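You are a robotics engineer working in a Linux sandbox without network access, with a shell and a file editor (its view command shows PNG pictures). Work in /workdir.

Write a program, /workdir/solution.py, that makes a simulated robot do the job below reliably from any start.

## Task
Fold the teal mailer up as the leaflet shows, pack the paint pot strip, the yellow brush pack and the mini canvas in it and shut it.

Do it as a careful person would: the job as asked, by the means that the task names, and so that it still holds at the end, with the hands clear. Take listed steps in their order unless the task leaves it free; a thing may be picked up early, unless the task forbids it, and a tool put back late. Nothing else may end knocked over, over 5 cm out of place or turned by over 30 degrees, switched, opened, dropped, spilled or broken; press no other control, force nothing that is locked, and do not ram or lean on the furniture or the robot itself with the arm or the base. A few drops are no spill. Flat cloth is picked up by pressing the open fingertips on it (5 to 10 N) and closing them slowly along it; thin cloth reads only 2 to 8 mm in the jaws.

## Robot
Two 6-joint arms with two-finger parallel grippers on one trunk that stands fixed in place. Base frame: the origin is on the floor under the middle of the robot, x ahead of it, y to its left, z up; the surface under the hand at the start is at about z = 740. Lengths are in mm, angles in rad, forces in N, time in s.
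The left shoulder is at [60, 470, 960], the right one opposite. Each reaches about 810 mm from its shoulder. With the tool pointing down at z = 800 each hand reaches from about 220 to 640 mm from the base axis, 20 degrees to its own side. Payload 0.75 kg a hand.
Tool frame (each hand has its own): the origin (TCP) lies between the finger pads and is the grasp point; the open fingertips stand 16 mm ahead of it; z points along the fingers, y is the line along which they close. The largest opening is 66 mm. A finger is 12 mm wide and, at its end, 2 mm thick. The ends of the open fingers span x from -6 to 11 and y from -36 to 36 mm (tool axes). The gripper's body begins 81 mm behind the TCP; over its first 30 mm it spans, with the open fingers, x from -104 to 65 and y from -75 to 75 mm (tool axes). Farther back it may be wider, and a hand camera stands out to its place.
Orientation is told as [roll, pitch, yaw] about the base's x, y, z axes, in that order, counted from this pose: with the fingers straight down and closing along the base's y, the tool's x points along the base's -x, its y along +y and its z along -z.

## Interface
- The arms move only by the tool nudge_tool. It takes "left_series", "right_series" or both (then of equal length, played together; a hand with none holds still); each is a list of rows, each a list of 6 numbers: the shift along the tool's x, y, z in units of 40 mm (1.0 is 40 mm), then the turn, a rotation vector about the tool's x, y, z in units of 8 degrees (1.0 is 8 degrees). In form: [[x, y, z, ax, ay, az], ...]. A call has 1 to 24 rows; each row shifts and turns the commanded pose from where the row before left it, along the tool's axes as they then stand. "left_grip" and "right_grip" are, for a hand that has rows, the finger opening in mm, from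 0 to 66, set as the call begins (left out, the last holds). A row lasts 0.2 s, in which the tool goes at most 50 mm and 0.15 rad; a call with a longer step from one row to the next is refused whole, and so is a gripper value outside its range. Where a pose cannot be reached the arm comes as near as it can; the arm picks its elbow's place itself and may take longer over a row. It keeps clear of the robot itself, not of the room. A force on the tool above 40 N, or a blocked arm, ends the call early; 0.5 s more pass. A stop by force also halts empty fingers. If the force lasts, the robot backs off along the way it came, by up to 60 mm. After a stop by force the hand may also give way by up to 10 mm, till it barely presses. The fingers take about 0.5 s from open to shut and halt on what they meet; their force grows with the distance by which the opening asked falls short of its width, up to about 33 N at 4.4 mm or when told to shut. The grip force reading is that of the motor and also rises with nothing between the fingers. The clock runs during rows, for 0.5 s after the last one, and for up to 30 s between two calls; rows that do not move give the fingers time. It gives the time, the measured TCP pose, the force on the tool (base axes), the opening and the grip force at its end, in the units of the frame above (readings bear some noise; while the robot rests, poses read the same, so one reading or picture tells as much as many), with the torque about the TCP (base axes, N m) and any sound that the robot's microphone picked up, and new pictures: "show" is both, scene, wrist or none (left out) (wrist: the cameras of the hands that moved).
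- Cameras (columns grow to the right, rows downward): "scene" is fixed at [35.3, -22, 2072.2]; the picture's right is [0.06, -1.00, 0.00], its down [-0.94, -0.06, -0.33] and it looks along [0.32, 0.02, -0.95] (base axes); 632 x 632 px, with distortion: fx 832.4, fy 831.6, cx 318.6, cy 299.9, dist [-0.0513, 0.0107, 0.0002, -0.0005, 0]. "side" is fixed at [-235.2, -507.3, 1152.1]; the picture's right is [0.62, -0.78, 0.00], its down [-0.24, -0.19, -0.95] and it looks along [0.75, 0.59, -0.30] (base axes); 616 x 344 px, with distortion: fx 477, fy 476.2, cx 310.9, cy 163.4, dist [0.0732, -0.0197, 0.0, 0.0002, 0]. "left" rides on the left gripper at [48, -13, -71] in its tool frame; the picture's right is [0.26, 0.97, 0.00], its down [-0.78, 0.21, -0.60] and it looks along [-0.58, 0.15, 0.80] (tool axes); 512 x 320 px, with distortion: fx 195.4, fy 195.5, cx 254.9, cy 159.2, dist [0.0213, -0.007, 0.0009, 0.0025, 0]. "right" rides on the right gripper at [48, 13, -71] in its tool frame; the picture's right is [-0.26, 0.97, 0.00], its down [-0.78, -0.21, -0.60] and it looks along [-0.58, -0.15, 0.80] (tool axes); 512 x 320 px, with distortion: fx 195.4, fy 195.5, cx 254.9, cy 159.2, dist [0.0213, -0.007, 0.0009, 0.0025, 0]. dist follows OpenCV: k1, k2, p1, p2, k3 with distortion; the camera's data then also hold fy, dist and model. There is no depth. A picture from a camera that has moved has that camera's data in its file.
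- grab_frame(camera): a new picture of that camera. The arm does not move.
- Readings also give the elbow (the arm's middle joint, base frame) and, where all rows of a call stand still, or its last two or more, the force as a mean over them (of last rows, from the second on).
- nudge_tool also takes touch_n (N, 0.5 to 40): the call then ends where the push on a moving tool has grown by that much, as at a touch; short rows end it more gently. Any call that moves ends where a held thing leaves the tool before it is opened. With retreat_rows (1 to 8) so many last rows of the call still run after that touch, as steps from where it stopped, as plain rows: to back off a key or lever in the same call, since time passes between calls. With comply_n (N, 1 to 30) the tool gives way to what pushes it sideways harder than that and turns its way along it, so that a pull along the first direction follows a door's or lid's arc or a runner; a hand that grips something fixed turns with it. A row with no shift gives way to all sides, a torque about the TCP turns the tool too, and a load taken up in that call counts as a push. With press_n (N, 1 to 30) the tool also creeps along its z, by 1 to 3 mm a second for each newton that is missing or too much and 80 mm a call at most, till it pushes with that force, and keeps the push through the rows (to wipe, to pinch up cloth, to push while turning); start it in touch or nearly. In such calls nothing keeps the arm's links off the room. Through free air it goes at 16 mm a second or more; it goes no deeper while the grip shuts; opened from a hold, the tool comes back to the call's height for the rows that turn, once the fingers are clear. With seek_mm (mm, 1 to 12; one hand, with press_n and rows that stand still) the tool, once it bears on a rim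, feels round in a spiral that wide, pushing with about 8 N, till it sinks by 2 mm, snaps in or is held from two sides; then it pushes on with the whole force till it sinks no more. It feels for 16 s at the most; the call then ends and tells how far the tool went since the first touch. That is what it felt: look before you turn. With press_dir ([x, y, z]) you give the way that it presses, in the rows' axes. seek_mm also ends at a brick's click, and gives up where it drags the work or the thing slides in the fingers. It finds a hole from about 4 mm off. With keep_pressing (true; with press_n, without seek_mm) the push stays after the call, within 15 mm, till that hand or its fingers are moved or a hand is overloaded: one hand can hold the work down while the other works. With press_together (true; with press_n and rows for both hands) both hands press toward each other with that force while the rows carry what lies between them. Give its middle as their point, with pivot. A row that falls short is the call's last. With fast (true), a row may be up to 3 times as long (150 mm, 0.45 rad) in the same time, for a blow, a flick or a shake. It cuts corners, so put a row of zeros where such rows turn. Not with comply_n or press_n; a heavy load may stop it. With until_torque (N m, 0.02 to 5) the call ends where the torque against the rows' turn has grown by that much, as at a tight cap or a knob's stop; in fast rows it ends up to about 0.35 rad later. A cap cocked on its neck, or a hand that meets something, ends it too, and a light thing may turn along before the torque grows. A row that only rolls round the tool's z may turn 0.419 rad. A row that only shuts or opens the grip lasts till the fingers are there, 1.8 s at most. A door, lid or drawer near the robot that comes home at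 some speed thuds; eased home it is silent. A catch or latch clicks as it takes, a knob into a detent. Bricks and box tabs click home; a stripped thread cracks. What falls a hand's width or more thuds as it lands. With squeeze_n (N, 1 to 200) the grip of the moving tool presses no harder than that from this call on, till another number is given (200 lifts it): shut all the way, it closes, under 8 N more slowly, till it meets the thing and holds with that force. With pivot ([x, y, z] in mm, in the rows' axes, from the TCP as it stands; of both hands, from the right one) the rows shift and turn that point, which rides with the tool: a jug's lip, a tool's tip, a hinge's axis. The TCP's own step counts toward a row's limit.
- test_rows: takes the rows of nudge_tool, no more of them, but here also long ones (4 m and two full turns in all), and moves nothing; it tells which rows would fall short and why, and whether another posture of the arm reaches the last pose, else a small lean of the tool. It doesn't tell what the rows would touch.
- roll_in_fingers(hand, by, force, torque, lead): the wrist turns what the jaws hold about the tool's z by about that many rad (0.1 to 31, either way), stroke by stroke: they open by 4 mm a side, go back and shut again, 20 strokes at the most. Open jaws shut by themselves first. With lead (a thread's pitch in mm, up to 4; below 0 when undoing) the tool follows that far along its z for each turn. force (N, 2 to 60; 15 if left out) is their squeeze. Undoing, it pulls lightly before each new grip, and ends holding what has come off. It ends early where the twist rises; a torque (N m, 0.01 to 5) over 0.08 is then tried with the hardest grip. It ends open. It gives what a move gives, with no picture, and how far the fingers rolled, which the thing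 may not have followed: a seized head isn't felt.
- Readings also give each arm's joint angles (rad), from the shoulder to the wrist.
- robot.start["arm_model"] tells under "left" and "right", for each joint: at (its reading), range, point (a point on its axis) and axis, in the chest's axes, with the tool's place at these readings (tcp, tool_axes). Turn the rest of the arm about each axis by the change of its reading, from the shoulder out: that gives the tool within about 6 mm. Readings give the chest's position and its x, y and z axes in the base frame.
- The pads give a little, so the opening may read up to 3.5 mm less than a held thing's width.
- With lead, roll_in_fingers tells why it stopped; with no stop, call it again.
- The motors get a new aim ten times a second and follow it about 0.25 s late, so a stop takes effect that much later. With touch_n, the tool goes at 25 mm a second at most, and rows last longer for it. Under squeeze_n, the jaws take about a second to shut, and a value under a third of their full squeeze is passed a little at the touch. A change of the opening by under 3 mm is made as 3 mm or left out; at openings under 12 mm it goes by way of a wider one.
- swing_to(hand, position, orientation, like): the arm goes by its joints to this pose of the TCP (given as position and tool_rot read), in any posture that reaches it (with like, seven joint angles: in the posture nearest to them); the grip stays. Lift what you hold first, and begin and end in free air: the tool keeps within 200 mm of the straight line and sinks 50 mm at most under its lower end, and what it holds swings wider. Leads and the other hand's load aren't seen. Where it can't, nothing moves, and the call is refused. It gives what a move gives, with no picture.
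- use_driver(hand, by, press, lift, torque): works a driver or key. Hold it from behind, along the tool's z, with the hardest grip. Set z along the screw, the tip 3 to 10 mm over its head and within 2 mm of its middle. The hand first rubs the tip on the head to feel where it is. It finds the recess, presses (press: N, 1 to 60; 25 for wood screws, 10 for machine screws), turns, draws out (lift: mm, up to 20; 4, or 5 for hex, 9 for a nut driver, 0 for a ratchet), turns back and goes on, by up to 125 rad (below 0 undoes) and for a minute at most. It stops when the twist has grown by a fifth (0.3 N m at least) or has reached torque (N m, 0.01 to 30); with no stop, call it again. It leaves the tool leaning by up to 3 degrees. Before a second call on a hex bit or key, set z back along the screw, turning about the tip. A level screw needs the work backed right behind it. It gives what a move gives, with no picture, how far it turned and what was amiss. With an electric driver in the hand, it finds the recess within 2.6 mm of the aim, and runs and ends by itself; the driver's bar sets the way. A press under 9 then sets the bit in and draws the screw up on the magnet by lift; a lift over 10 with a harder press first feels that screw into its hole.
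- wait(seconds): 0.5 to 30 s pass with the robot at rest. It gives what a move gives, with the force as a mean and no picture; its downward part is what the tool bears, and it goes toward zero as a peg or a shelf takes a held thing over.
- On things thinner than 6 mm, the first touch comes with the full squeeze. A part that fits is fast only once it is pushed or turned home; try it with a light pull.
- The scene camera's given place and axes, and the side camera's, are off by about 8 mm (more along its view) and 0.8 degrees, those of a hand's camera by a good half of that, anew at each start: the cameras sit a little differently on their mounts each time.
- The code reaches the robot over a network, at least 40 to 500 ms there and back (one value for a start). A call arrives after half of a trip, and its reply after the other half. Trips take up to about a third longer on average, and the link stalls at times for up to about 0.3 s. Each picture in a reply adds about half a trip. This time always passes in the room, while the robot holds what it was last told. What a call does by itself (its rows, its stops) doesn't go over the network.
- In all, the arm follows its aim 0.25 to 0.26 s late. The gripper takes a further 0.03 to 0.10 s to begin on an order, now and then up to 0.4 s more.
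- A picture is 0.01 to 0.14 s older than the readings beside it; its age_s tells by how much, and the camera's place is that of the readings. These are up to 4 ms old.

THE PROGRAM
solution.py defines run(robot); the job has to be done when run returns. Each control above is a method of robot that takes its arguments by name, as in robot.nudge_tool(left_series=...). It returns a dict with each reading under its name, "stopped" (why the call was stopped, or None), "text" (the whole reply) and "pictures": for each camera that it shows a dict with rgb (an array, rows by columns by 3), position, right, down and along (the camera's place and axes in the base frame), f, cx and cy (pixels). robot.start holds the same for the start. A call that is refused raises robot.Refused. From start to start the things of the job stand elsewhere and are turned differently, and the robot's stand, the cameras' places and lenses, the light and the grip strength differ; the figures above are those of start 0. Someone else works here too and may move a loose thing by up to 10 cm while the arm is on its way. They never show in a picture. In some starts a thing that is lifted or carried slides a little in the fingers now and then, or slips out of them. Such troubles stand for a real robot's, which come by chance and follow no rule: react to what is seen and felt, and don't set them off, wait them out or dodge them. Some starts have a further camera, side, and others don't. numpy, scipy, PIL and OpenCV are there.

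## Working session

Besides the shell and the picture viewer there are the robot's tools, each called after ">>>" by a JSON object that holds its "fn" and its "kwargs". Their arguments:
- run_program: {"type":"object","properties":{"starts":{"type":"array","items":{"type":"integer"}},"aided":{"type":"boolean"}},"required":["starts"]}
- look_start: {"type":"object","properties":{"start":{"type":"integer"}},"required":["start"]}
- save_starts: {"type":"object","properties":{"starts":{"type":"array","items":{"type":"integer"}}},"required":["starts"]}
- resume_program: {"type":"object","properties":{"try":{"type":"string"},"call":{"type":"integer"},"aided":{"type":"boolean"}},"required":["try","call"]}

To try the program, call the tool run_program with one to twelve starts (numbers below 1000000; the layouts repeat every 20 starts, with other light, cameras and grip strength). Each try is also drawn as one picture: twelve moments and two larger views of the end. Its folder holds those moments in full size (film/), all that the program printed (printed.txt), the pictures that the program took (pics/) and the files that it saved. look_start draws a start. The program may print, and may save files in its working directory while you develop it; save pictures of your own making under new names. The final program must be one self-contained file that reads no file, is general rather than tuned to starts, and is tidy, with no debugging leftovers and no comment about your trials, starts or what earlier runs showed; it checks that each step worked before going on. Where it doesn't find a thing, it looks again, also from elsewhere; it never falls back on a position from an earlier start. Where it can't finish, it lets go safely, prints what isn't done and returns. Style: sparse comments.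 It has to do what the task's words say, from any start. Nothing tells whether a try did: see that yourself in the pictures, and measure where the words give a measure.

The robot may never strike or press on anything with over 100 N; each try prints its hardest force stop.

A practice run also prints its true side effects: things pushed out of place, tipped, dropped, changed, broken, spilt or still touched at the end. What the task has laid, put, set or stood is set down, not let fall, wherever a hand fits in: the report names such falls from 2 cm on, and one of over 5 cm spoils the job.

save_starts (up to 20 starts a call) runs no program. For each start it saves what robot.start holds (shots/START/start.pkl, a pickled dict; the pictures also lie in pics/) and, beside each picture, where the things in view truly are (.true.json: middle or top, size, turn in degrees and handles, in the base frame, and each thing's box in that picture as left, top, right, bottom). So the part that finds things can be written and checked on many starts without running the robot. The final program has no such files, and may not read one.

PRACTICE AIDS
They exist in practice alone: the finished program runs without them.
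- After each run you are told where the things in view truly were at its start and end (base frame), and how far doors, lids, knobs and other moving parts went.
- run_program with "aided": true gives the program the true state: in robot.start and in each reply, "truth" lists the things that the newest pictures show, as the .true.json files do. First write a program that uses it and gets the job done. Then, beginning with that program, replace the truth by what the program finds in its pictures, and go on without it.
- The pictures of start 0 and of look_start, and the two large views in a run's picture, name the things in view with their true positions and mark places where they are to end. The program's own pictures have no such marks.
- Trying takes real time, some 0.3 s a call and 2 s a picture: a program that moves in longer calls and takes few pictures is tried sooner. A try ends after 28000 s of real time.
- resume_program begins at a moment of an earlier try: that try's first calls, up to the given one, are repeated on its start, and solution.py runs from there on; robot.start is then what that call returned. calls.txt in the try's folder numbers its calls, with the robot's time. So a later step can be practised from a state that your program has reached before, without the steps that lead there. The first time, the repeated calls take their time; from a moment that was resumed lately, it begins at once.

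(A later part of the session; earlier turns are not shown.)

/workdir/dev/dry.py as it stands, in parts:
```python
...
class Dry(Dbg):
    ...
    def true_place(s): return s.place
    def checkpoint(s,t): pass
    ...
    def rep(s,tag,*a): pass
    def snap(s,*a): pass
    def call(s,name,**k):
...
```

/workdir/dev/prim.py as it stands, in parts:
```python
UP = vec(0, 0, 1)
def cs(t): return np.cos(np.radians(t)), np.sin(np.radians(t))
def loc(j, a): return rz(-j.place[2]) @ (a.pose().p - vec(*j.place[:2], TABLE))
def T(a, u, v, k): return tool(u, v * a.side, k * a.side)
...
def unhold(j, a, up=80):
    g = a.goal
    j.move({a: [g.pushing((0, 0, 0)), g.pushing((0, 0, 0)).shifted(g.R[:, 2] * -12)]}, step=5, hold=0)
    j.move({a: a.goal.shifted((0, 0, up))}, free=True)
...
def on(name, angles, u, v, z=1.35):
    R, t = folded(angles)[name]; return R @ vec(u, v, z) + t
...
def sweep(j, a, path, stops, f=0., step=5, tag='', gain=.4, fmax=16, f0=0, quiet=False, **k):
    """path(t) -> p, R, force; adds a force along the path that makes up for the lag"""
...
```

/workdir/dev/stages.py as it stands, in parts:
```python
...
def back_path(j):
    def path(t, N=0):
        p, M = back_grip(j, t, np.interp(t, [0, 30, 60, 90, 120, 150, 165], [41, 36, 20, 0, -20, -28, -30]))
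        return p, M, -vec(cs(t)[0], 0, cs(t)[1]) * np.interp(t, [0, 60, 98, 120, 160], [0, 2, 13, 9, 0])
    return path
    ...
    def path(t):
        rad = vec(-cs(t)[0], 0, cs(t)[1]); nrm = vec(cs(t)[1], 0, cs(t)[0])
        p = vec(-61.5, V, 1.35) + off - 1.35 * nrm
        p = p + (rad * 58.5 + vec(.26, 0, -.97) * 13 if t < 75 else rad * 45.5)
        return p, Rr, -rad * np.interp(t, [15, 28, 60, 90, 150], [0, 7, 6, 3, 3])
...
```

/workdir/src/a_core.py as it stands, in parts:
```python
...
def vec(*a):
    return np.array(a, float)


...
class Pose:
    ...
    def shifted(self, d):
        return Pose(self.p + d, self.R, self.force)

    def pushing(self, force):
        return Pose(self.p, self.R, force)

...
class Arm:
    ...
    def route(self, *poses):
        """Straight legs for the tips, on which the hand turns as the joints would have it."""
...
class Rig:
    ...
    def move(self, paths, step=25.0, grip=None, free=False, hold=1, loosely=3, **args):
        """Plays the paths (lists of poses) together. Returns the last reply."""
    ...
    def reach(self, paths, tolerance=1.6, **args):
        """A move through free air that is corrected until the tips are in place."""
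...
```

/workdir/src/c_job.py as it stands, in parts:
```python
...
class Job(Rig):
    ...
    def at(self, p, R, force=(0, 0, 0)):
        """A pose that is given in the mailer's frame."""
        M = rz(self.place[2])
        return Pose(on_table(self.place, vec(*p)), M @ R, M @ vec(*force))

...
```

View /workdir/start0/pics/000_scene.png

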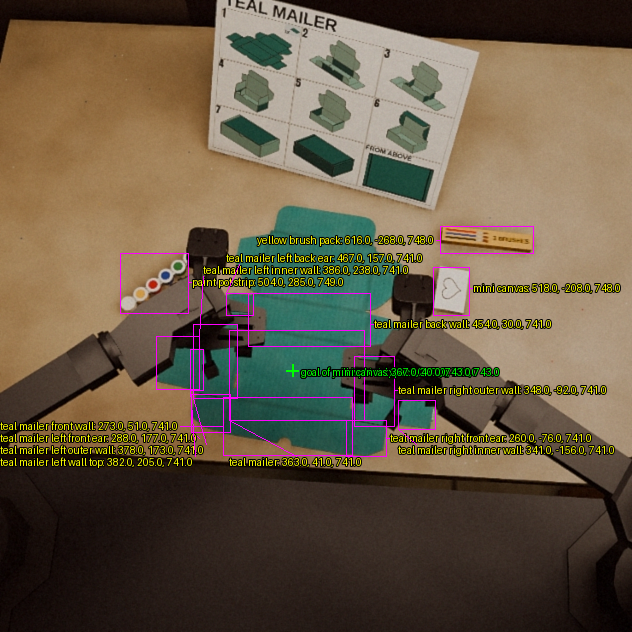

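```bash
cd /workdir && for r in 036 037 038 039 040 041; do echo "### $r"; cut -c1-230 runs/${r}_start16/lines.txt | tail -32; done; ls runs/038_start16 runs/038_start16/film
```

```text
### 036
214 back wall 86 f 2.0 lag -1.6 L [66.4 81.8 38.8] e[-1.7 -2.2 -0.7] F[ 9 -3 -5] w0 | box [0. 0. 0.] t0 z0 bw=92 fw=80 lbe=76 lfe=82
220 front wall 86 f 2.0 lag 0.5 L [-68.3  84.9  41. ] e[-0.7  0.9  1.5] F[-6  3  3] w0 | box [0. 0. 0.] t0 z0 bw=85 fw=90 lbe=76 lfe=82
222 snap box [0. 0. 0.] t0 z0 bw=85 fw=88 lfe=82
226 in L [ -8.7 212.7   5.3] e[-0.7  3.7 -0.2] F[-3 12 19] w38 | box [0. 0. 0.] t0 z0 bw=84 fw=88 lbe=76 lfe=82
230 peel 78 f 2.3 lag 1.0 L [-13.1 164.3  59.2] e[-4.5 -0.2 -5.8] F[-3  5  1] w36 | box [ 1. -1.  0.] t0 z0 bw=84 fw=88 lbe=76 lfe=82 liw=16 low=8 lwt=46
231 off box [ 1. -1.  0.] t0 z0 bw=84 fw=88 lbe=76 lfe=82 liw=5 lwt=21
231 checkpoint peeled
232 scoop L [-10.2 226.1  20.2] e[-0.2 -1.6  0.3] F[-3  1  3] w0 | box [ 1. -1.  0.] t0 z0 bw=84 fw=88 lbe=76 lfe=82 liw=5 lwt=21
233 roll 30 40 L [ -9.3 174.2  66.9] e[ 0.6  0.2 -0.2] F[-1  2 -4] w0 | box [0. 0. 0.] t0 z0 bw=84 fw=88 lbe=76 lfe=82 liw=14 low=19 lwt=44
234 roll 62 40 L [-10.5 128.4  93.8] e[-0.6  0.1 -0.3] F[-3  5  2] w0 | box [0. 0. 0.] t0 z0 bw=81 fw=86 lbe=79 lfe=83 liw=15 low=50 lwt=47
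235 roll 80 42 L [-10.4 108.5  93.8] e[-1.  -3.4  0.4] F[-3  5  3] w30 | box [0. 0. 0.] t0 z0 bw=78 fw=85 lbe=85 lfe=87 liw=14 low=72 lwt=47
236 roll 90 50 L [-10.7 100.4  89.2] e[-1.2 -6.2  1.4] F[-2  4  2] w60 | box [0. 0. 0.] t0 z0 bw=78 fw=84 lbe=89 lfe=89 liw=14 low=87 lwt=47
237 roll 92 90 L [-11.3  87.8  68.9] e[-1.3 -5.4  3.1] F[-2  3  5] w60 | box [0. 0. 0.] t0 z0 bw=80 fw=84 lbe=97 lfe=90 liw=21 low=90 lwt=68
238 snap box [0. 0. 0.] t0 z0 bw=80 fw=84 lbe=97 lfe=90 liw=21 low=90 lwt=68
239 close 56 L [-10.7  79.4  44.7] e[-0.7  0.4 -3.3] F[-2  4  3] w56 | box [0. 0. 0.] t0 z0 bw=80 fw=84 lbe=95 lfe=90 liw=52 low=90 lwt=67
240 close 44 L [-12.5  85.2  32.4] e[-2.5  0.2 -3.6] F[ 1 -2  4] w44 | box [0. 0. 0.] t0 z0 bw=81 fw=84 lbe=92 lfe=89 liw=71 low=89 lwt=67
241 close 32 L [-12.9  91.   23.5] e[-2.9 -0.  -4.5] F[ 1 -2  4] w32 | box [0. 0. 0.] t0 z0 bw=82 fw=84 lbe=89 lfe=89 liw=88 low=88 lwt=67
242 close 20 L [-13.5  97.2  16.3] e[-3.5  0.2 -5.7] F[ 0 -2  3] w21 | box [0. 0. 0.] t0 z0 bw=82 fw=84 lbe=89 lfe=90 liw=104 low=89 lwt=67
243 close 0 L [-13.5  99.6  15.6] e[-3.5 -1.4 -4.4] F[ 4 -8 -3] w8 | box [0. 0. 0.] t0 z0 bw=83 fw=84 lbe=90 lfe=90 liw=112 low=90 lwt=68
244 shut L [-13.6  99.6  16. ] e[-3.6 -1.4 -4. ] F[-1 -2 -6] w8 | box [0. 0. 0.] t0 z1 bw=83 fw=84 lbe=90 lfe=90 liw=113 low=90 lwt=67
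245 open L [-11.8  98.   19.8] e[-1.8 -3.  -0.2] F[-1 -1 -3] w31 | box [0. 0. 0.] t0 z0 bw=83 fw=84 lbe=89 lfe=89 liw=104 low=89 lwt=61
246 up L [-42.1 101.2 104. ] e[-1.4  0.2 -0.6] F[ 3 -4 -2] w30 | box [0. 0. 0.] t0 z0 bw=83 fw=84 lbe=81 lfe=82 liw=63 low=51 lwt=37
249 snap box [0. 0. 0.] t0 z0 bw=83 fw=84 lbe=81 lfe=82 liw=63 low=51 lwt=37
249 checkpoint lwall
### 037
232 scoop L [-10.6 225.7  20.1] e[-0.6 -2.1  0.2] F[-4  2  3] w0 | box [ 1. -1.  0.] t0 z0 bw=84 fw=88 lbe=76 lfe=82 liw=5 lwt=21
242 snap box [0. 0. 0.] t0 z0 bw=83 fw=84 lbe=89 lfe=89 liw=88 low=89 lwt=75
242 close L [-10.4  95.7  33.8] e[-0.4 -1.3  0.8] F[ 2 -4  1] w21 | box [0. 0. 0.] t0 z0 bw=83 fw=84 lbe=89 lfe=89 liw=88 low=89 lwt=75
242 checkpoint close
243 shut L [-11.1  97.4  32.3] e[-1.1 -2.6  0.3] F[ 3 -5  0] w14 | box [0. 0. 0.] t0 z0 bw=83 fw=84 lbe=90 lfe=89 liw=99 low=89 lwt=73
244 down L [-11.3  97.5  27.6] e[-1.3 -2.5 -0.4] F[ 0 -2 17] w14 | box [0. 0. 0.] t0 z0 bw=83 fw=84 lbe=89 lfe=90 liw=100 low=89 lwt=73
245 down L [-11.8  97.5  22.8] e[-1.8 -2.5 -1.2] F[ 1 -3 16] w14 | box [0. 0. 0.] t0 z0 bw=83 fw=84 lbe=90 lfe=90 liw=101 low=89 lwt=72
246 down L [-16.1 101.    9.7] e[ -6.1   1.  -10.3] F[ 1 -4  8] w9 | box [-1.  1.  0.] t0 z0 bw=83 fw=84 lbe=90 lfe=90 liw=108 low=90 lwt=72
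248 open L [-17.7  99.   10.9] e[-1.6 -2.   1.2] F[ 0  0 -2] w30 | box [-1.  1.  1.] t0 z0 bw=84 fw=84 lbe=90 lfe=90 liw=107 low=90 lwt=72
249 up L [-48.2 100.2  94.1] e[-2.8 -0.3 -0.7] F[ 3 -5 -1] w30 | box [-1.  1.  1.] t0 z0 bw=84 fw=84 lbe=90 lfe=90 liw=107 low=90 lwt=72
249 checkpoint lwall
### 038
250 snap box [0. 0. 0.] t0 z0 bw=84 fw=84 lbe=90 lfe=90 liw=107 low=90 lwt=72
254 SOUND heard: click, click
254 press 6 L [-9.2 98.6 66.8] e[-1.2  0.1  4.8] F[-4  2 18] w0 | box [0. 0. 0.] t0 z0 bw=86 fw=86 lbe=90 lfe=90 liw=100 low=90 lwt=80
255 press 12 L [-9.2 98.6 66.7] e[-1.2  0.1  4.7] F[-3  2 19] w0 | box [ 0.  0. -1.] t0 z0 bw=87 fw=88 lbe=90 lfe=90 liw=98 low=90 lwt=82
256 press 20 L [-9.4 98.6 65.8] e[-1.4  0.1  3.8] F[-3  2 25] w0 | box [ 0.  0. -1.] t0 z0 bw=88 fw=88 lbe=90 lfe=90 liw=89 low=90 lwt=91
256 t: 533.0
left_position: [400.1, 103.8, 821.6]
left_tool_rot: [0.031, -0.388, -0.112]
left_contact_force: [-2.4, 2.0, 24.9]
left_mean force: [-2.53, 2.13, 25.09]
left_moment: [-0.05, 0.11, 0.01]
left_width: 0.0
left_grasp_force: 16.4
left_joint angles: [0.942, 0.553, 0.0, 1.651, -0.456, 0.747, 1.143]
left_elbow: [182.9, 302.0, 1184.0]
right_position: [403.9, -51.2, 755.4]
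right_tool_rot: [0.204, -0.33, -0.07]
right_contact_force: [1.0, 0.6, 9.1]
right_mean force: [0.83, -0.18, 9.93]
right_moment: [0.09, 0.02, -0.05]
right_width: 0.0
right_grasp_force: 16.5
right_joint angles: [0.942, 0.75, 0.0, 1.543, -0.33, 0.522, 1.237]
right_elbow: [206.0, -269.1, 1138.9]
left joints allow a turn about the tool's z of: [4.189, -1.92]
chest position: [-0.4, -0.0, 960.0]
chest axes: [[1.0, 0.0, 0.0004], [0.0, 1.0, 0.0001], [-0.0004, -0.0001, 1.0]]
257 up box [ 0.  0. -1.] t0 z0 bw=88 fw=88 lfe=90 liw=89 lwt=90
257 checkpoint lwall
### 039
244 shut L [-12.9 100.1  21. ] e[-2.9  0.1 -3. ] F[ 2 -4  0] w9 | box [0. 0. 0.] t0 z1 bw=83 fw=84 lbe=90 lfe=90 liw=111 low=90 lwt=69
245 down 18 L [-12.8  99.9  20.1] e[-2.8 -0.1 -2.9] F[-1 -2 20] w9 | box [0. 0. 0.] t0 z0 bw=83 fw=84 lbe=90 lfe=90 liw=109 low=90 lwt=71
246 down 23 L [-12.9 100.1  18.9] e[-2.9  0.1 -4.1] F[ 2 -4 20] w9 | box [0. 0. 0.] t0 z0 bw=83 fw=84 lbe=90 lfe=90 liw=107 low=90 lwt=73
247 down 28 L [-13.6 100.3  15.8] e[-3.6  0.3 -7.2] F[ 3 -6 21] w9 | box [0. 0. 0.] t0 z0 bw=84 fw=84 lbe=90 lfe=90 liw=105 low=90 lwt=75
249 open L [-13.4  98.   18. ] e[ 0.2 -2.3  2.2] F[ 1 -1 -3] w30 | box [-1.  1.  0.] t0 z0 bw=84 fw=84 lbe=90 lfe=90 liw=104 low=90 lwt=75
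254 SOUND heard: click, click
254 press L [-13.2 100.2  66.1] e[-3.2  1.7  2.1] F[-2  3 32] w0 | box [-1.  1.  0.] t0 z0 bw=84 fw=85 lbe=91 lfe=91 liw=97 low=90 lwt=83
255 up box [-1.  1.  0.] t0 z0 bw=87 fw=88 lfe=90 liw=94 low=90 lwt=85
255 ['stopped', 'text', 't', 'left_position', 'left_tool_rot', 'left_contact_force', 'left_moment', 'left_width', 'left_grasp_force', 'left_joint angles', 'left_elbow', 'right_position', 'right_tool_rot', 'right_contact_force', 'r
262 hold L [-12.5  50.7   7.3] e[-0.1  0.  -0.1] F[ 2 -4 20] w0 | box [ 1. -1.  0.] t0 z0 bw=88 fw=88
266 in R [  -7.4 -209.3    4.6] e[ 0.6 -0.2  0.1] F[ 0 -8 17] w37 | box [ 1. -1.  0.] t0 z0 bw=88 fw=88 rfe=81
270 peel 78 f 2.9 lag 1.9 R [  -8.5 -161.7   58.7] e[-1.1 -0.7 -5.6] F[-3 -5  2] w36 | box [1. 1. 1.] t0 z0 fw=88 rbe=77 rfe=81 riw=14 row=10 rwt=48
271 off box [1. 1. 1.] t0 z0 bw=88 fw=88 rfe=81 riw=4 rwt=22
272 scoop R [  -7.4 -227.7   20.6] e[ 2.6 -0.   0.7] F[-3 -2  3] w0 | box [1. 1. 1.] t0 z0 bw=88 fw=88 rfe=81 riw=3 rwt=22
280 STOP stopped in row 4 (right hand): the held thing left the tool; the commanded pose is now the measured one | 
281 STOP stopped in row 4 (right hand): the held thing left the tool; the commanded pose is now the measured one | 
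282 snap box [1.9 2.1 1. ] t1 z1 fw=88 rbe=90 rfe=90 riw=60 row=90 rwt=98
282 close R [ -6.8 -93.9  39.6] e[0. 0. 0.] F[ 4  6 -5] w19 | box [1.9 2.1 1. ] t1 z1 fw=88 rbe=90 rfe=90 riw=60 row=90 rwt=98
284 shut R [ -4.6 -93.4  36.8] e[ 5.4  6.6 12.8] F[ 2  4 -2] w18 | box [2.9 3.1 1. ] t0 z1 fw=88 rbe=90 rfe=90 riw=63 row=89 rwt=97
285 down 18 R [ -4.  -93.9  37. ] e[ 6.   6.1 14. ] F[-2 -1 23] w18 | box [2.9 3.1 1. ] t0 z0 fw=88 rbe=90 rfe=90 riw=63 row=89 rwt=97
286 down 23 R [ -3.9 -93.9  36.7] e[ 6.1  6.1 13.7] F[ 0  0 25] w18 | box [2.9 3.1 1. ] t0 z0 fw=88 rbe=90 rfe=90 riw=63 row=89 rwt=97
287 down 28 R [ -3.6 -94.3  36.6] e[ 6.4  5.7 13.6] F[ 0 -1 28] w18 | box [2.9 3.1 1. ] t0 z0 fw=88 rbe=90 rfe=90 riw=63 row=89 rwt=97
289 open R [  0.3 -92.1  44.1] e[3.9 2.2 7.6] F[0 0 1] w30 | box [5.9 2.2 3. ] t0 z0 fw=88 rbe=89 rfe=89 riw=52 row=87 rwt=86
295 press R [ -14.6 -107.6   46.7] e[ -4.6  -9.1 -17.3] F[1 1 6] w0 | box [-2.9 -3.1 -2. ] t0 z0 fw=88 rbe=77 rfe=79 riw=50 row=17 rwt=80
296 up box [-2.9 -3.1 -2. ] t0 z0 bw=89 fw=88 rbe=77 rfe=79 riw=36
302 snap box [-2.9 -2.1 -3. ] t0 z0 lfe=90 liw=94 llw=5 low=90 lwt=85 rbe=77 rfe=79 riw=36 row=18 rwt=57
302 checkpoint tray
### 040
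232 scoop L [-10.5 225.7  20.1] e[-0.5 -2.   0.2] F[-3  1  3] w0 | box [ 1. -1.  0.] t0 z0 bw=84 fw=88 lbe=76 lfe=82 liw=5 lwt=21
238 close L [-9.8 77.9 45.3] e[ 0.2 -0.1 -0.7] F[-2  4  4] w55 | box [0. 0. 0.] t0 z0 bw=80 fw=84 lbe=97 lfe=92 liw=53 low=90 lwt=64
239 close L [-11.1  81.7  32.4] e[-1.1 -0.8 -1.6] F[ 1 -2  3] w47 | box [0. 0. 0.] t0 z0 bw=81 fw=84 lbe=92 lfe=90 liw=65 low=90 lwt=69
240 close L [-11.3  86.5  23.1] e[-1.3 -0.5 -1.9] F[ 1 -2  4] w36 | box [0. 0. 0.] t0 z0 bw=82 fw=84 lbe=91 lfe=89 liw=79 low=89 lwt=70
241 close L [-11.5  91.5  16.6] e[-1.5 -0.5 -2.4] F[ 1 -2  3] w26 | box [0. 0. 0.] t0 z0 bw=82 fw=84 lbe=89 lfe=89 liw=91 low=89 lwt=71
242 close L [-10.8  99.3  14.9] e[-0.8 -0.7 -1.1] F[ 5 -7 -2] w8 | box [ 0. -1.  0.] t0 z0 bw=83 fw=84 lbe=90 lfe=90 liw=112 low=90 lwt=68
243 down L [-13.6  99.7   7.6] e[-2.9  0.4 -7.4] F[ 7 -6 19] w9 | box [0. 0. 0.] t0 z0 bw=83 fw=84 lbe=90 lfe=90 liw=109 low=90 lwt=71
245 open L [-13.3  97.3   9.3] e[ 0.3 -2.3  1.7] F[ 1  0 -3] w30 | box [-1. -0.  0.] t0 z0 bw=83 fw=84 lbe=89 lfe=89 liw=102 low=89 lwt=64
249 press L [-11.9  95.1  67.6] e[-1.9 -3.4  3.6] F[-2 -1 26] w0 | box [-1. -0.  1.] t0 z0 bw=83 fw=84 lbe=89 lfe=84 liw=77 low=52 lwt=42
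250 up box [-1. -0.  1.] t0 z0 bw=84 fw=85 lfe=83 liw=63 low=51 lwt=40
260 hold L [-13.6  41.1  11.1] e[-2.5 -2.  -2.8] F[ 1 -2 19] w0 | box [ 1.  0. -1.] t0 z0 bw=84 fw=85
264 in R [  -7.7 -210.9    4.6] e[ 0.3 -1.8  0.3] F[-1 -9 18] w38 | box [ 1.  1. -1.] t0 z0 bw=85 fw=86 rfe=81
268 peel 78 f 3.7 lag 3.6 R [  -6.7 -165.9   63. ] e[ 1.  -3.4 -1.2] F[-5 -8  9] w37 | box [0.9 4.  0. ] t0 z0 bw=85 fw=86 rbe=77 rfe=81 riw=15 rwt=53
269 off box [0.9 5.  0. ] t0 z0 bw=85 fw=86 rfe=81 riw=2 rwt=24
269 checkpoint rpeeled
270 scoop R [  -7.8 -228.    20.2] e[ 2.2 -0.3  0.2] F[-3 -1  2] w0 | box [0.9 5.  0. ] t0 z0 bw=85 fw=86 riw=2 rwt=24
276 close R [ -8.7 -80.3  45.5] e[ 1.3 -2.3 -0.5] F[-3 -5  4] w56 | box [ 0.9  5.  -1. ] t0 z0 bw=85 fw=85 rbe=90 rfe=90 riw=20 row=88 rwt=96
277 close R [ -9.2 -81.8  35.8] e[0.8 0.7 1.8] F[1 1 4] w47 | box [ 0.9  5.  -1. ] t0 z0 bw=86 fw=85 rbe=90 rfe=90 riw=35 row=88 rwt=96
278 close R [ -9.2 -86.2  25. ] e[0.8 0.8 0. ] F[1 2 4] w38 | box [ 0.9  5.  -1. ] t0 z0 bw=86 fw=85 rbe=89 rfe=89 riw=52 row=89 rwt=96
279 close R [-10.5 -89.1  19.9] e[-0.5  2.9  0.9] F[1 3 4] w28 | box [ 0.9  5.  -1. ] t0 z0 bw=86 fw=85 rbe=90 rfe=90 riw=64 row=89 rwt=96
280 close R [-11.2 -94.1  21.8] e[-1.2  5.9  5.8] F[3 5 1] w12 | box [-0.1  4.  -1. ] t0 z0 bw=86 fw=85 rbe=90 rfe=90 riw=104 row=90 rwt=71
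281 SOUND heard: click, click
281 down R [-13.9 -96.9  10.4] e[ -2.7  -2.8 -11.4] F[ 4  4 18] w9 | box [-0.1  4.  -1. ] t0 z0 bw=86 fw=86 rbe=90 rfe=90 riw=98 row=90 rwt=82
283 open R [-15.  -96.7   9.4] e[-1.   0.3 -0.9] F[ 0 -1  0] w30 | box [-0.1  4.  -1. ] t0 z0 bw=86 fw=86 rbe=90 rfe=90 riw=97 row=90 rwt=82
288 press R [ -17.9 -114.4   38.6] e[ -7.9 -15.9 -25.4] F[ 0 -1  5] w0 | box [-0.1  4.  -1. ] t0 z0 bw=86 fw=86 rbe=90 rfe=90 riw=95 row=90 rwt=84
289 up box [-0.1  4.  -1. ] t0 z0 bw=86 fw=86 rfe=90 row=90 rwt=84
295 snap box [ 1.9  4.  -2. ] t0 z0 lbe=84 lfe=85 liw=63 llw=5 low=50 lwt=40 rbe=90 rfe=90 riw=95 row=90 rwt=84
295 checkpoint tray
### 041
216 in L [-10.8 206.6   5.5] e[-2.8 -2.4  0. ] F[ 0  7 13] w37 | box [ 0. -1.  0.] t0 z0 bw=75 fw=80 lbe=76 lfe=82 rbe=77 rfe=81
220 peel 78 f 3.0 lag -0.3 L [-10.7 158.3  66.7] e[0.1 0.  1.5] F[-4  5 10] w36 | box [ 0. -1.  0.] t0 z0 bw=75 fw=80 lbe=76 lfe=82 liw=43 lwt=38 rbe=77 rfe=81
221 off box [ 0. -1.  0.] t0 z0 bw=75 fw=80 lbe=76 lfe=82 liw=19 lwt=17 rbe=77 rfe=81
222 scoop L [-10.  227.4  21.7] e[ 0.  -0.3  1.7] F[-3  1  2] w0 | box [ 0. -1.  0.] t0 z0 bw=75 fw=80 lbe=76 lfe=82 liw=19 lwt=17 rbe=77 rfe=81
228 snap box [ 0. -1.  0.] t0 z0 bw=75 fw=80 lbe=93 lfe=89 liw=45 low=89 lwt=50 rbe=77 rfe=81
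228 over L [-11.3  84.   67.9] e[-1.3 -4.2  2.5] F[-3  5  3] w64 | box [ 0. -1.  0.] t0 z0 bw=75 fw=80 lbe=93 lfe=89 liw=45 low=89 lwt=50 rbe=77 rfe=81
234 on ears R [  1.3 -89.7  60.7] e[1.3 0.3 4.7] F[-5 -5 18] w48 | box [ 0. -1.  0.] t0 z0 fw=83 lbe=96 lfe=90 liw=44 low=90 lwt=50 rbe=79 rfe=84
235 ears 38 R [  0.7 -90.1  56.8] e[ 0.7 -0.1  3.8] F[-5 -3 19] w35 | box [ 0. -1.  0.] t0 z0 lbe=91 lfe=90 liw=44 low=90 lwt=50 rbe=79 rfe=83
236 ears 26 R [  0.  -90.9  53.9] e[ 0.  -0.9  0.9] F[-3 -2 17] w26 | box [ 0. -1.  0.] t0 z0 lbe=90 lfe=90 liw=43 low=90 lwt=50 rbe=77 rfe=82
242 snap box [ 0.1 -4.   0. ] t0 z1 fw=92 lbe=90 lfe=90 liw=120 low=90 lwt=59 rbe=77 rfe=87
242 close L [-11.5  95.6  18.8] e[-1.5 -4.4 -0.2] F[ 5 -9 -3] w8 | box [ 0.1 -4.   0. ] t0 z1 fw=92 lbe=90 lfe=90 liw=120 low=90 lwt=59 rbe=77 rfe=87
243 down L [-12.8  95.7  15.8] e[-1.3  0.1 -3. ] F[ 4 -4 20] w9 | box [ 0.1 -4.   1. ] t0 z0 fw=92 lbe=90 lfe=90 liw=119 low=90 lwt=61 rbe=77 rfe=87
246 up L [-19.5  95.4  89.6] e[-1.5 -0.3 -0.4] F[ 0  0 -4] w30 | box [ 0.1 -4.   1. ] t0 z1 lbe=89 lfe=90 liw=100 low=88 lwt=50 rbe=77 rfe=87 row=1
248 snap box [ 0.1 -4.   1. ] t0 z0 fw=88 liw=70 lwt=34 rbe=75 rfe=81 rwt=1
248 checkpoint lwall
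257 hold L [-14.8  46.8  11.4] e[-1.7  2.2 -1.7] F[ 2 -1 21] w0 | box [ 0.  0. -1.] t0 z1 bw=85 fw=87 liw=87 lwt=34
261 in R [  -7.8 -209.4    4.6] e[ 0.2 -0.3  0.4] F[-3 -9 14] w37 | box [-1.  1. -1.] t0 z0 bw=87 fw=87 liw=88 lwt=34 rbe=75 row=1 rwt=1
265 peel 78 f 4.0 lag 0.0 R [  -9.9 -160.2   60.1] e[-2.   0.8 -4.1] F[-3 -6  0] w36 | box [-0.1  4.   0. ] t0 z0 bw=87 fw=87 liw=88 rbe=75 rfe=81 riw=12 row=8 rwt=52
266 off box [-0.1  4.  -1. ] t0 z0 bw=87 fw=87 liw=88 rbe=75 rfe=81 riw=2 rwt=24
268 scoop R [  -8.  -228.5   19.7] e[ 2.  -0.7 -0.2] F[ 3  0 -4] w0 | box [-1.1  4.  -1. ] t0 z0 bw=87 fw=86 liw=88 rbe=75 riw=2 rwt=24
274 snap box [-1.1  4.  -1. ] t0 z0 fw=86 liw=88 rbe=89 rfe=89 riw=12 row=88 rwt=78
274 over R [ -9.9 -85.4  68.6] e[0.1 2.8 3.1] F[-1 -5  2] w64 | box [-1.1  4.  -1. ] t0 z0 fw=86 liw=88 rbe=89 rfe=89 riw=12 row=88 rwt=78
280 snap box [-2.1  3.  -1. ] t0 z0 bw=86 fw=86 liw=88 rbe=89 rfe=89 riw=94 row=89 rwt=77
280 close R [-13.6 -93.5  22.5] e[-3.6  6.5  3.5] F[3 6 0] w16 | box [-2.1  3.  -1. ] t0 z0 bw=86 fw=86 liw=88 rbe=89 rfe=89 riw=94 row=89 rwt=77
281 down R [-13.1 -95.1  21.3] e[ 0.5 -1.6 -1.2] F[ 1  0 24] w15 | box [-2.1  3.  -1. ] t0 z0 bw=86 fw=86 liw=88 rbe=90 rfe=90 riw=97 row=89 rwt=75
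284 up R [-19.  -96.1  89.5] e[-1.  -1.1 -0.5] F[ 0  0 -3] w30 | box [-1.1  3.  -1. ] t0 z0 fw=86 liw=88 rbe=90 rfe=90 riw=106 row=90 rwt=70
290 snap box [ 0.9  3.  -1. ] t0 z0 lbe=83 lfe=83 liw=70 llw=3 low=49 lwt=34 rbe=90 rfe=90 riw=106 row=90 rwt=70
290 checkpoint tray
runs/038_start16:
calls.txt
film
film.png
lines.txt
log.pkl
pics
printed.txt
solution.py
state_lwall.txt

runs/038_start16/film:
00_483s.png
01_483s.png
02_510s.png
03_510s.png
04_510s.png
05_510s.png
06_537s.png
07_537s.png
08_537s.png
09_537s.png
10_537s.png
11_537s.png
```

View /workdir/runs/038_start16/film.png

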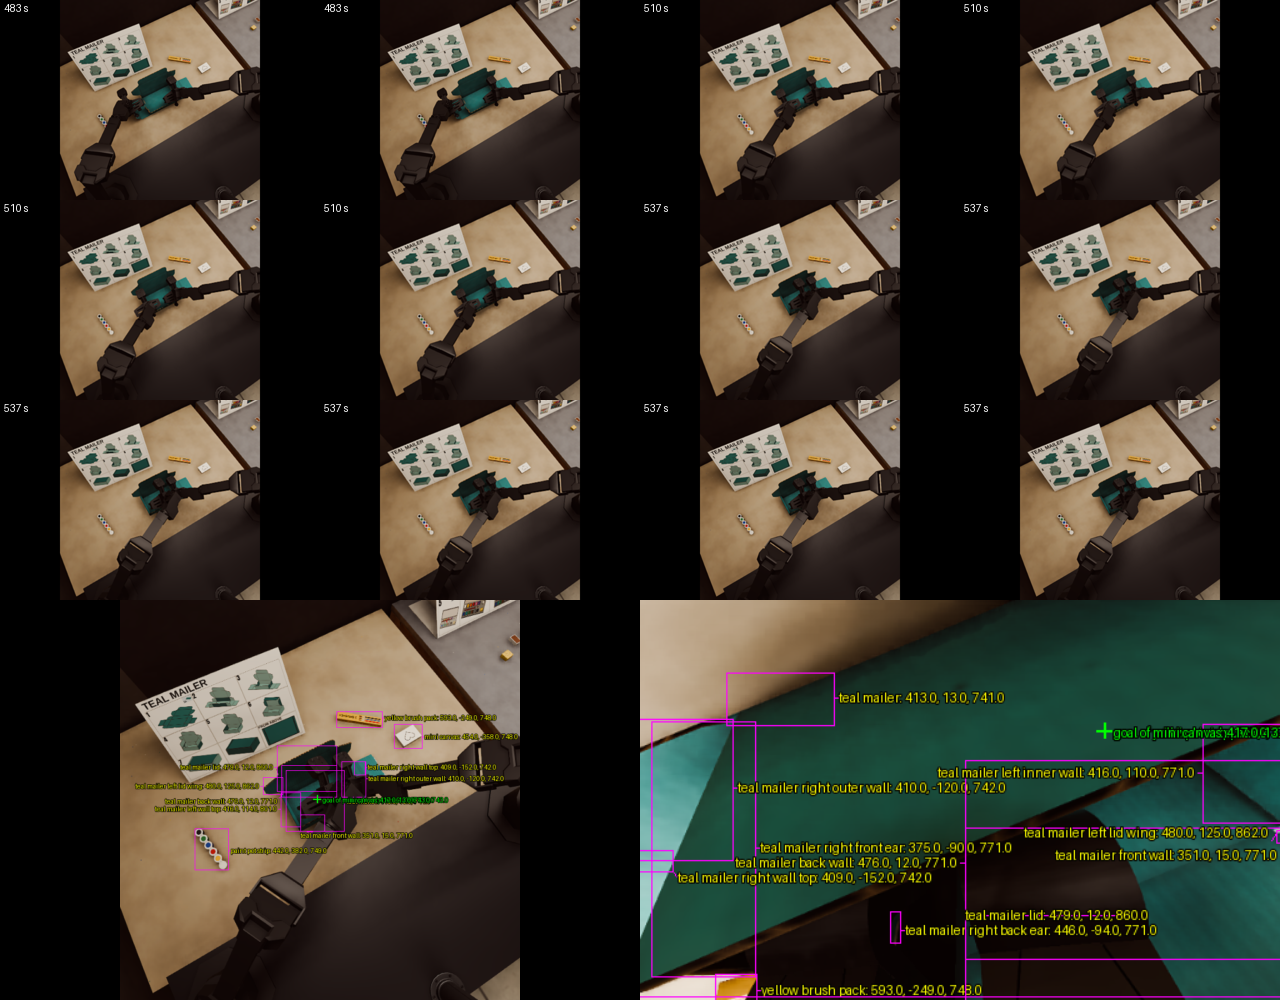

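```bash
cd /workdir && cat runs/035_start16/lines.txt | cut -c1-200 | head -40; cat >> dev/stages.py <<'EOF'
def wall_point(end, t, v, r=48):
    name = {1: 'back wall', -1: 'front wall'}[end]
    return on(name, {name: t}, end * (61.5 + r), v, -0.8)
def wall_angle(end, p):
    x, z = end * p[0] - 61.5, p[2] - 1.35
    return np.degrees(np.arctan2(z, x)) % 360 + np.degrees(np.arcsin(2.15 / np.hypot(x, z)))
def flatten(j, a, end, v, R, top, along=None):
    P = lambda t, F=0: j.at(wall_point(end, t, v), R, vec(-end * cs(t)[1] * .5, 0, cs(t)[0]) * F)
    j.reach({a: a.route(P(132).shifted((0, 0, 50))) + [P(132)]}, grip={a: 0}, tolerance=2.5)
    F = 4
    for t in (148, 154, top, top, top, top):
        paths = {a: P(t, F)}
        if along: paths.update(along(t))
        j.move(paths, step=4, hold=2, show='wrist')
        now = wall_angle(end, loc(j, a)); j.rep('flat %d F %.0f now %.1f' % (t, F, now), a)
        if t == top and now > top - 1.2: break
        F = np.clip(F + 1.1 * (t - now), 0, 28)
    j.call('wait', seconds=6); j.snap(a.name)
    return P
def back_end2(j, f, top=162):
    L, R = j.arms; path = back_path(j)
    unhold(j, R, 10)
    j.move({R: [R.goal.shifted((-40, -80, 40)), j.at((-80, -240, 170), T(R, -10, 15, -90))]}, free=True)
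    sweep(j, L, path, [98, 115, 130, 146], f=f, f0=f, tag='back', fmax=16, quiet=True)
    Rr = T(R, 5, 15, -20)
    j.move({R: R.route(j.at((0, -180, 170), Rr))}, free=True)
    P = flatten(j, R, 1, -20, Rr, top, lambda t: {L: j.at(*path(t)[:2])})
    j.move({R: [P(140), P(140).shifted((0, 0, 40)), j.at((0, -180, 150), Rr), j.at((-60, -240, 150), Rr)]}, step=15)
    sweep(j, L, lambda t: path(t)[:2] + (UP * -4,), [top, 120, 95], f=0, tag='back', fmax=0, quiet=True)
    j.move({L: L.goal.pushing((0, 0, 0))}, grip={L: 60}, hold=3)
    j.move({L: L.goal.shifted((0, 70, 30))}, step=10); j.snap('scene')
EOF
cat > dev/x25.py <<'EOF'
def experiment(j):
    L, R = j.arms
    j.mute = ('right wall top', 'left wall top')
    back_end2(j, 6)
    j.place = j.true_place()
    j.checkpoint('back')
EOF
dev/mk x25 && python3 dev/dry.py "[(327,-3,0)]"; ls runs/027_start16; dev/mk x25 runs/027_start16/state_98.txt
```

```text
104 back 154 f 7.8 lag 10.7 L [-21.7 114.1  65.2] e[7.9 2.8 7.7] F[5 1 7] w2 | box [-4.  3. -1.] t0 z0 bw=141 lbe=-8 lid=15
106 snap box [-7.  3. -1.] t0 z0 bw=145 fw=1 lbe=-20 lid=10
108 back 90 f 0.0 lag -1.5 L [ 60.  114.9 105.1] e[-1.5  0.9 -2.8] F[0 0 3] w2 | box [-11.   5.  -3.] t1 z2 bw=88 lbe=-7 lfe=1 low=1 lid=2
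111 snap box [-11.   5.  -3.] t0 z0 lbe=-7 lfe=1 low=1 lid=1
118 slid L [-28.5 135.4   5.2] e[-2.5 -1.3  0.3] F[-7  3 12] w0 | R [ -31.5 -135.4    4. ] e[-3.9  2.3  0.5] F[-8 -4 12] w0 | box [-5.8 -1.5 -1.5] t0 z0 lbe=-7 lfe=1 rbe=-7
120 up box [-4.8 -1.5 -1.5] t0 z1 lfe=1 rbe=-7
125 hold R [  23.8 -126.7    4.5] e[ 0.1 -0.  -0. ] F[ 0  0 22] w0 | box [1. 0. 0.] t0 z0 bw=78 fw=1 lfe=1 rbe=-7
129 in L [-100.5  -81.1    6.3] e[ 1.8  0.9 -0. ] F[-9 -1 15] w38 | box [1. 0. 0.] t0 z0 bw=78 fw=1 lfe=1 rbe=-7
133 peel 60 f 9.3 lag -2.7 L [-66.9 -81.2  54.8] e[ 4.3 -0.2 -2.2] F[-11   8   3] w37 | box [3.  0.1 0. ] t0 z0 bw=78 fw=64 lfe=1 rbe=-7
134 off box [3.  1.1 0. ] t0 z0 bw=78 fw=30 lfe=1 rbe=-7
143 front 153 f 10.9 lag 8.5 L [-12.8 -74.1  32.1] e[-8.8 -2.8  4.9] F[-14  16  22] w37 | box [ 5.  -0.8  0. ] t0 z0 bw=78 fw=142 lfe=-8 rbe=-7 rfe=-8
145 snap box [ 5.  -0.8  0. ] t0 z0 bw=78 fw=149 lfe=-29 rbe=-7 rfe=-29
146 front 75 f 0.0 lag -0.9 L [-55.7 -71.8  48.1] e[ 1.3 -0.5 -0.8] F[ 4 -6 -2] w36 | box [ 5.  -0.8  0. ] t0 z0 bw=78 fw=87 lfe=-13 rbe=-7 rfe=-13
150 snap box [5.  0.2 0. ] t0 z1 bw=78 fw=87 lfe=-13 rbe=-7 rfe=-13
150 checkpoint front
156 hold L [-12.5  50.5   7.4] e[-0.1 -0.2 -0.1] F[ 0  1 22] w0 | box [ 1. -1.  0.] t0 z0 bw=78 fw=87 lbe=-7 lfe=-13 rfe=-13
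162 right front ear 140 f 1.4 lag 0.3 R [-31.7 -69.5  29.2] e[1.1 0.7 0.2] F[-2 -3  3] w0 | box [ 1.1 -2.   0. ] t0 z0 bw=78 fw=81 lbe=-7 lfe=-13 rbe=-7 rfe=140
164 snap box [ 1. -1.  0.] t0 z0 bw=78 fw=81 lbe=-7 lfe=-13 rbe=-7 rfe=140
165 back 68 f 0.0 lag -0.1 R [ -27.1 -121.    28.9] e[-0.5  0.4 -0.7] F[ 3  2 -3] w0 | box [ 1. -1.  0.] t0 z0 bw=78 fw=81 lbe=-7 lfe=-13 rbe=-7 rfe=81
173 right back ear 138 f 0.9 lag 0.8 R [ 34.2 -74.8  26.4] e[ 2.4 -3.5 -2.7] F[-5 -7  2] w0 | box [ 1. -1.  0.] t0 z0 bw=75 fw=81 lbe=-7 lfe=-13 rbe=132 rfe=81
175 snap box [ 2.  -0.9  0. ] t0 z0 bw=75 fw=81 lbe=-7 lfe=-13 rbe=133 rfe=81
176 back 68 f 0.0 lag -0.6 R [  25.5 -121.3   28.9] e[-1.   0.1 -0.7] F[ 3  2 -4] w0 | box [ 2.  -0.9  0. ] t0 z0 bw=75 fw=81 lfe=-13 rbe=77 rfe=81
180 snap box [ 2.  -0.9  0. ] t0 z0 bw=75 fw=81 lfe=-13 rbe=77 rfe=81
188 hold R [-11.7 -51.8   6.2] e[ 0.7 -0.3  0.2] F[ 0  0 24] w0 | box [1. 1. 0.] t0 z0 bw=75 fw=81 lfe=-13 rbe=77 rfe=81
194 left front ear 140 f 1.6 lag 0.1 L [-32.1  69.7  28.1] e[ 0.7 -0.5 -0.9] F[1 0 1] w0 | box [1. 1. 0.] t0 z0 bw=75 fw=81 lbe=-7 lfe=140 rbe=77 rfe=81
196 snap box [1. 1. 0.] t0 z0 bw=75 fw=81 lbe=-7 lfe=141 rbe=77 rfe=81
197 back 68 f 0.0 lag -0.9 L [-25.3 121.2  30.7] e[ 1.2 -0.2  1. ] F[ 3 -2 -3] w0 | box [1. 1. 0.] t0 z0 bw=75 fw=80 lbe=-7 lfe=82 rbe=77 rfe=81
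206 left back ear 138 f 0.9 lag 2.0 L [32.5 74.9 26.2] e[ 0.7  3.6 -2.9] F[-5  7  2] w0 | box [1. 1. 0.] t0 z0 bw=75 fw=80 lbe=131 lfe=82 rbe=77 rfe=81
208 snap box [1. 1. 0.] t0 z0 bw=75 fw=80 lbe=132 lfe=82 rbe=77 rfe=81
209 back 68 f 0.0 lag -0.7 L [ 26.3 120.8  30.8] e[-0.2 -0.6  1.1] F[-5  1  2] w0 | box [1. 1. 0.] t0 z0 bw=75 fw=80 lbe=76 lfe=82 rbe=77 rfe=81
211 snap box [1. 1. 0.] t0 z0 bw=75 fw=80 lbe=76 rbe=77 rfe=81
211 checkpoint ears
done (327, -3, 0) 18
calls.txt
film
film.png
lines.txt
log.pkl
pics
printed.txt
solution.py
state_98.txt
state_back.txt
state_wing.txt
```

>>> {"fn": "resume_program", "kwargs": {"try": "027_start16", "call": 97, "aided": true}}

```text
start 16: the program ran to its end; ended at 264 s after 22 calls; force stops 0; side effects: none; picture: runs/044_start16/film.png
truly, at the start (base frame, mm): teal mailer middle [350.0, -20.0, 741.0], turned -93.0 degrees; paint pot strip middle [442.0, 382.0, 749.0], turned 10.0 degrees; teal mailer inside top [354.0, -20.0, 743.0], turned -93.0 degrees; yellow brush pack middle [593.0, -249.0, 748.0], turned 50.0 degrees; mini canvas middle [454.0, -358.0, 748.0], turned 92.0 degrees; teal mailer left wall top middle [360.0, 146.0, 741.0], turned to 0.0 degrees (shut 90.0, open 0.0); teal mailer left inner wall middle [362.0, 178.0, 741.0], turned to 0.0 degrees (shut 90.0, open 0.0); teal mailer left outer wall middle [358.0, 113.0, 741.0], turned to 0.0 degrees (shut 90.0, open 0.0); teal mailer left back ear middle [447.0, 102.0, 741.0], turned to 0.0 degrees (shut 90.0, open 0.0); teal mailer left front ear middle [268.0, 112.0, 741.0], turned to -0.0 degrees (shut 90.0, open 0.0); teal mailer left lid wing middle [538.0, 83.0, 741.0], turned to 0.0 degrees (shut 90.0, open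 0.0); teal mailer back wall middle [441.0, -25.0, 741.0], turned to -0.0 degrees (shut 90.0, open 0.0); teal mailer right wall top middle [341.0, -185.0, 741.0], turned to 0.0 degrees (shut 90.0, open 0.0); teal mailer right inner wall middle [339.0, -218.0, 741.0], turned to 0.0 degrees (shut 90.0, open 0.0); teal mailer right outer wall middle [343.0, -153.0, 741.0], turned to 0.0 degrees (shut 90.0, open 0.0); teal mailer right back ear middle [433.0, -152.0, 741.0], turned to 0.0 degrees (shut 90.0, open 0.0)
truly, at the end (base frame, mm): teal mailer middle [311.0, 5.0, 741.0], turned -98.0 degrees; paint pot strip middle [442.0, 382.0, 749.0], turned 10.0 degrees; teal mailer inside top [315.0, 4.0, 743.0], turned -98.0 degrees; yellow brush pack middle [593.0, -249.0, 748.0], turned 50.0 degrees; mini canvas middle [454.0, -358.0, 748.0], turned 92.0 degrees; teal mailer left lid wing middle [377.0, 110.0, 861.0], turned to 4.4 degrees (shut 90.0, open 0.0); teal mailer left back ear middle [405.0, 112.0, 771.0], turned to -44.2 degrees (shut 90.0, open 0.0); teal mailer left inner wall middle [339.0, 201.0, 743.0], turned to -0.0 degrees (shut 90.0, open 0.0); teal mailer left wall top middle [334.0, 169.0, 742.0], turned to 0.0 degrees (shut 90.0, open 0.0); teal mailer left outer wall middle [330.0, 136.0, 742.0], turned to 0.6 degrees (shut 90.0, open 0.0); teal mailer right lid wing middle [346.0, -115.0, 861.0], turned to 0.3 degrees (shut 90.0, open 0.0); teal mailer right inner wall middle [283.0, -192.0, 742.0], turned to -0.0 degrees (shut 90.0, open 0.0); teal mailer right wall top middle [288.0, -160.0, 742.0], turned to -0.0 degrees (shut 90.0, open 0.0); teal mailer lid middle [363.0, -3.0, 860.0], turned to 0.5 degrees (shut 90.0, open 0.0); teal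 mailer left front ear middle [240.0, 143.0, 742.0], turned to 1.3 degrees (shut 90.0, open 0.0); teal mailer right outer wall middle [292.0, -127.0, 742.0], turned to 0.1 degrees (shut 90.0, open 0.0)
truly, parts that move: teal mailer left wall top turns from 90 (shut) to 0 (open) degrees: 0 at the start, -0.1 to 0 on the way, 0 at the end; teal mailer left inner wall turns from 90 (shut) to 0 (open) degrees: 0 at the start, 0 to 0 on the way, -0 at the end; teal mailer left outer wall turns from 90 (shut) to 0 (open) degrees: 0 at the start, 0 to 1.4 on the way, 0.6 at the end; teal mailer left back ear turns from 90 (shut) to 0 (open) degrees: 0 at the start, -78.5 to 0.1 on the way, -44.2 at the end; teal mailer left front ear turns from 90 (shut) to 0 (open) degrees: -0 at the start, -0 to 1.3 on the way, 1.3 at the end; teal mailer left lid wing turns from 90 (shut) to 0 (open) degrees: 0 at the start, -27.7 to 4.4 on the way, 4.4 at the end; teal mailer back wall turns from 90 (shut) to 0 (open) degrees: -0 at the start, -0 to 162.3 on the way, 94.3 at the end; teal mailer right wall top turns from 90 (shut) to 0 (open) degrees: 0 at the start, 0 to 0 on the way, -0 at the end
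103 back 146 f 5.3 lag 7.0 L [-14.8 114.3  72.8] e[6.5 2.7 3.6] F[4 0 3] w2 | box [-4.  4. -1.] t0 z0 bw=138 lbe=-2 llw=-24 lid=9
106 flat 148 F 4 now 141.9 R [ 27.4 -20.5  30.9] e[ 5.5 -0.5  2.3] F[ 3  0 10] w0 | box [-5.  3. -1.] t0 z0 bw=142 lbe=-12 llw=-26 lid=6 rbe=-12
107 flat 154 F 11 now 145.8 R [ 25.4 -20.6  28.4] e[ 6.1 -0.6  4.1] F[ 3 -1 16] w0 | box [-5.  3. -1.] t0 z0 bw=146 lbe=-21 llw=-27 lid=8 rbe=-21
108 flat 162 F 20 now 151.2 R [ 23.4 -20.7  24.7] e[ 6.9 -0.7  6.5] F[ 5 -2 28] w0 | box [-5.  3. -1.] t0 z0 bw=152 lbe=-36 llw=-25 lid=9 rbe=-36
109 flat 162 F 28 now 157.8 R [ 21.2 -20.9  20.1] e[ 4.6 -0.9  1.9] F[ 5  2 26] w0 | box [-5.  3. -1.] t0 z0 bw=158 lbe=-61 llw=-27 rbe=-61
110 flat 162 F 28 now 161.2 R [ 19.8 -21.   17.9] e[ 3.3 -1.  -0.4] F[ 6  4 23] w0 | box [-5.  3. -1.] t0 z0 bw=162 lbe=-75 llw=-28 lid=-5 rbe=-75
112 snap box [-5.  3. -1.] t0 z0 bw=162 lbe=-78 llw=-28 lid=-6 rbe=-78
116 back 95 f 0.0 lag -1.3 L [ 52.4 114.8 104.2] e[-1.1  0.9 -3.4] F[0 0 2] w2 | box [-16.   9.  -8.] t1 z3 bw=94 lbe=-44 lfe=1 llw=4 low=1 tf=-1
119 snap box [-16.   9.  -8.] t0 z0 lbe=-44 lfe=1 llw=4 low=1
119 checkpoint back
```

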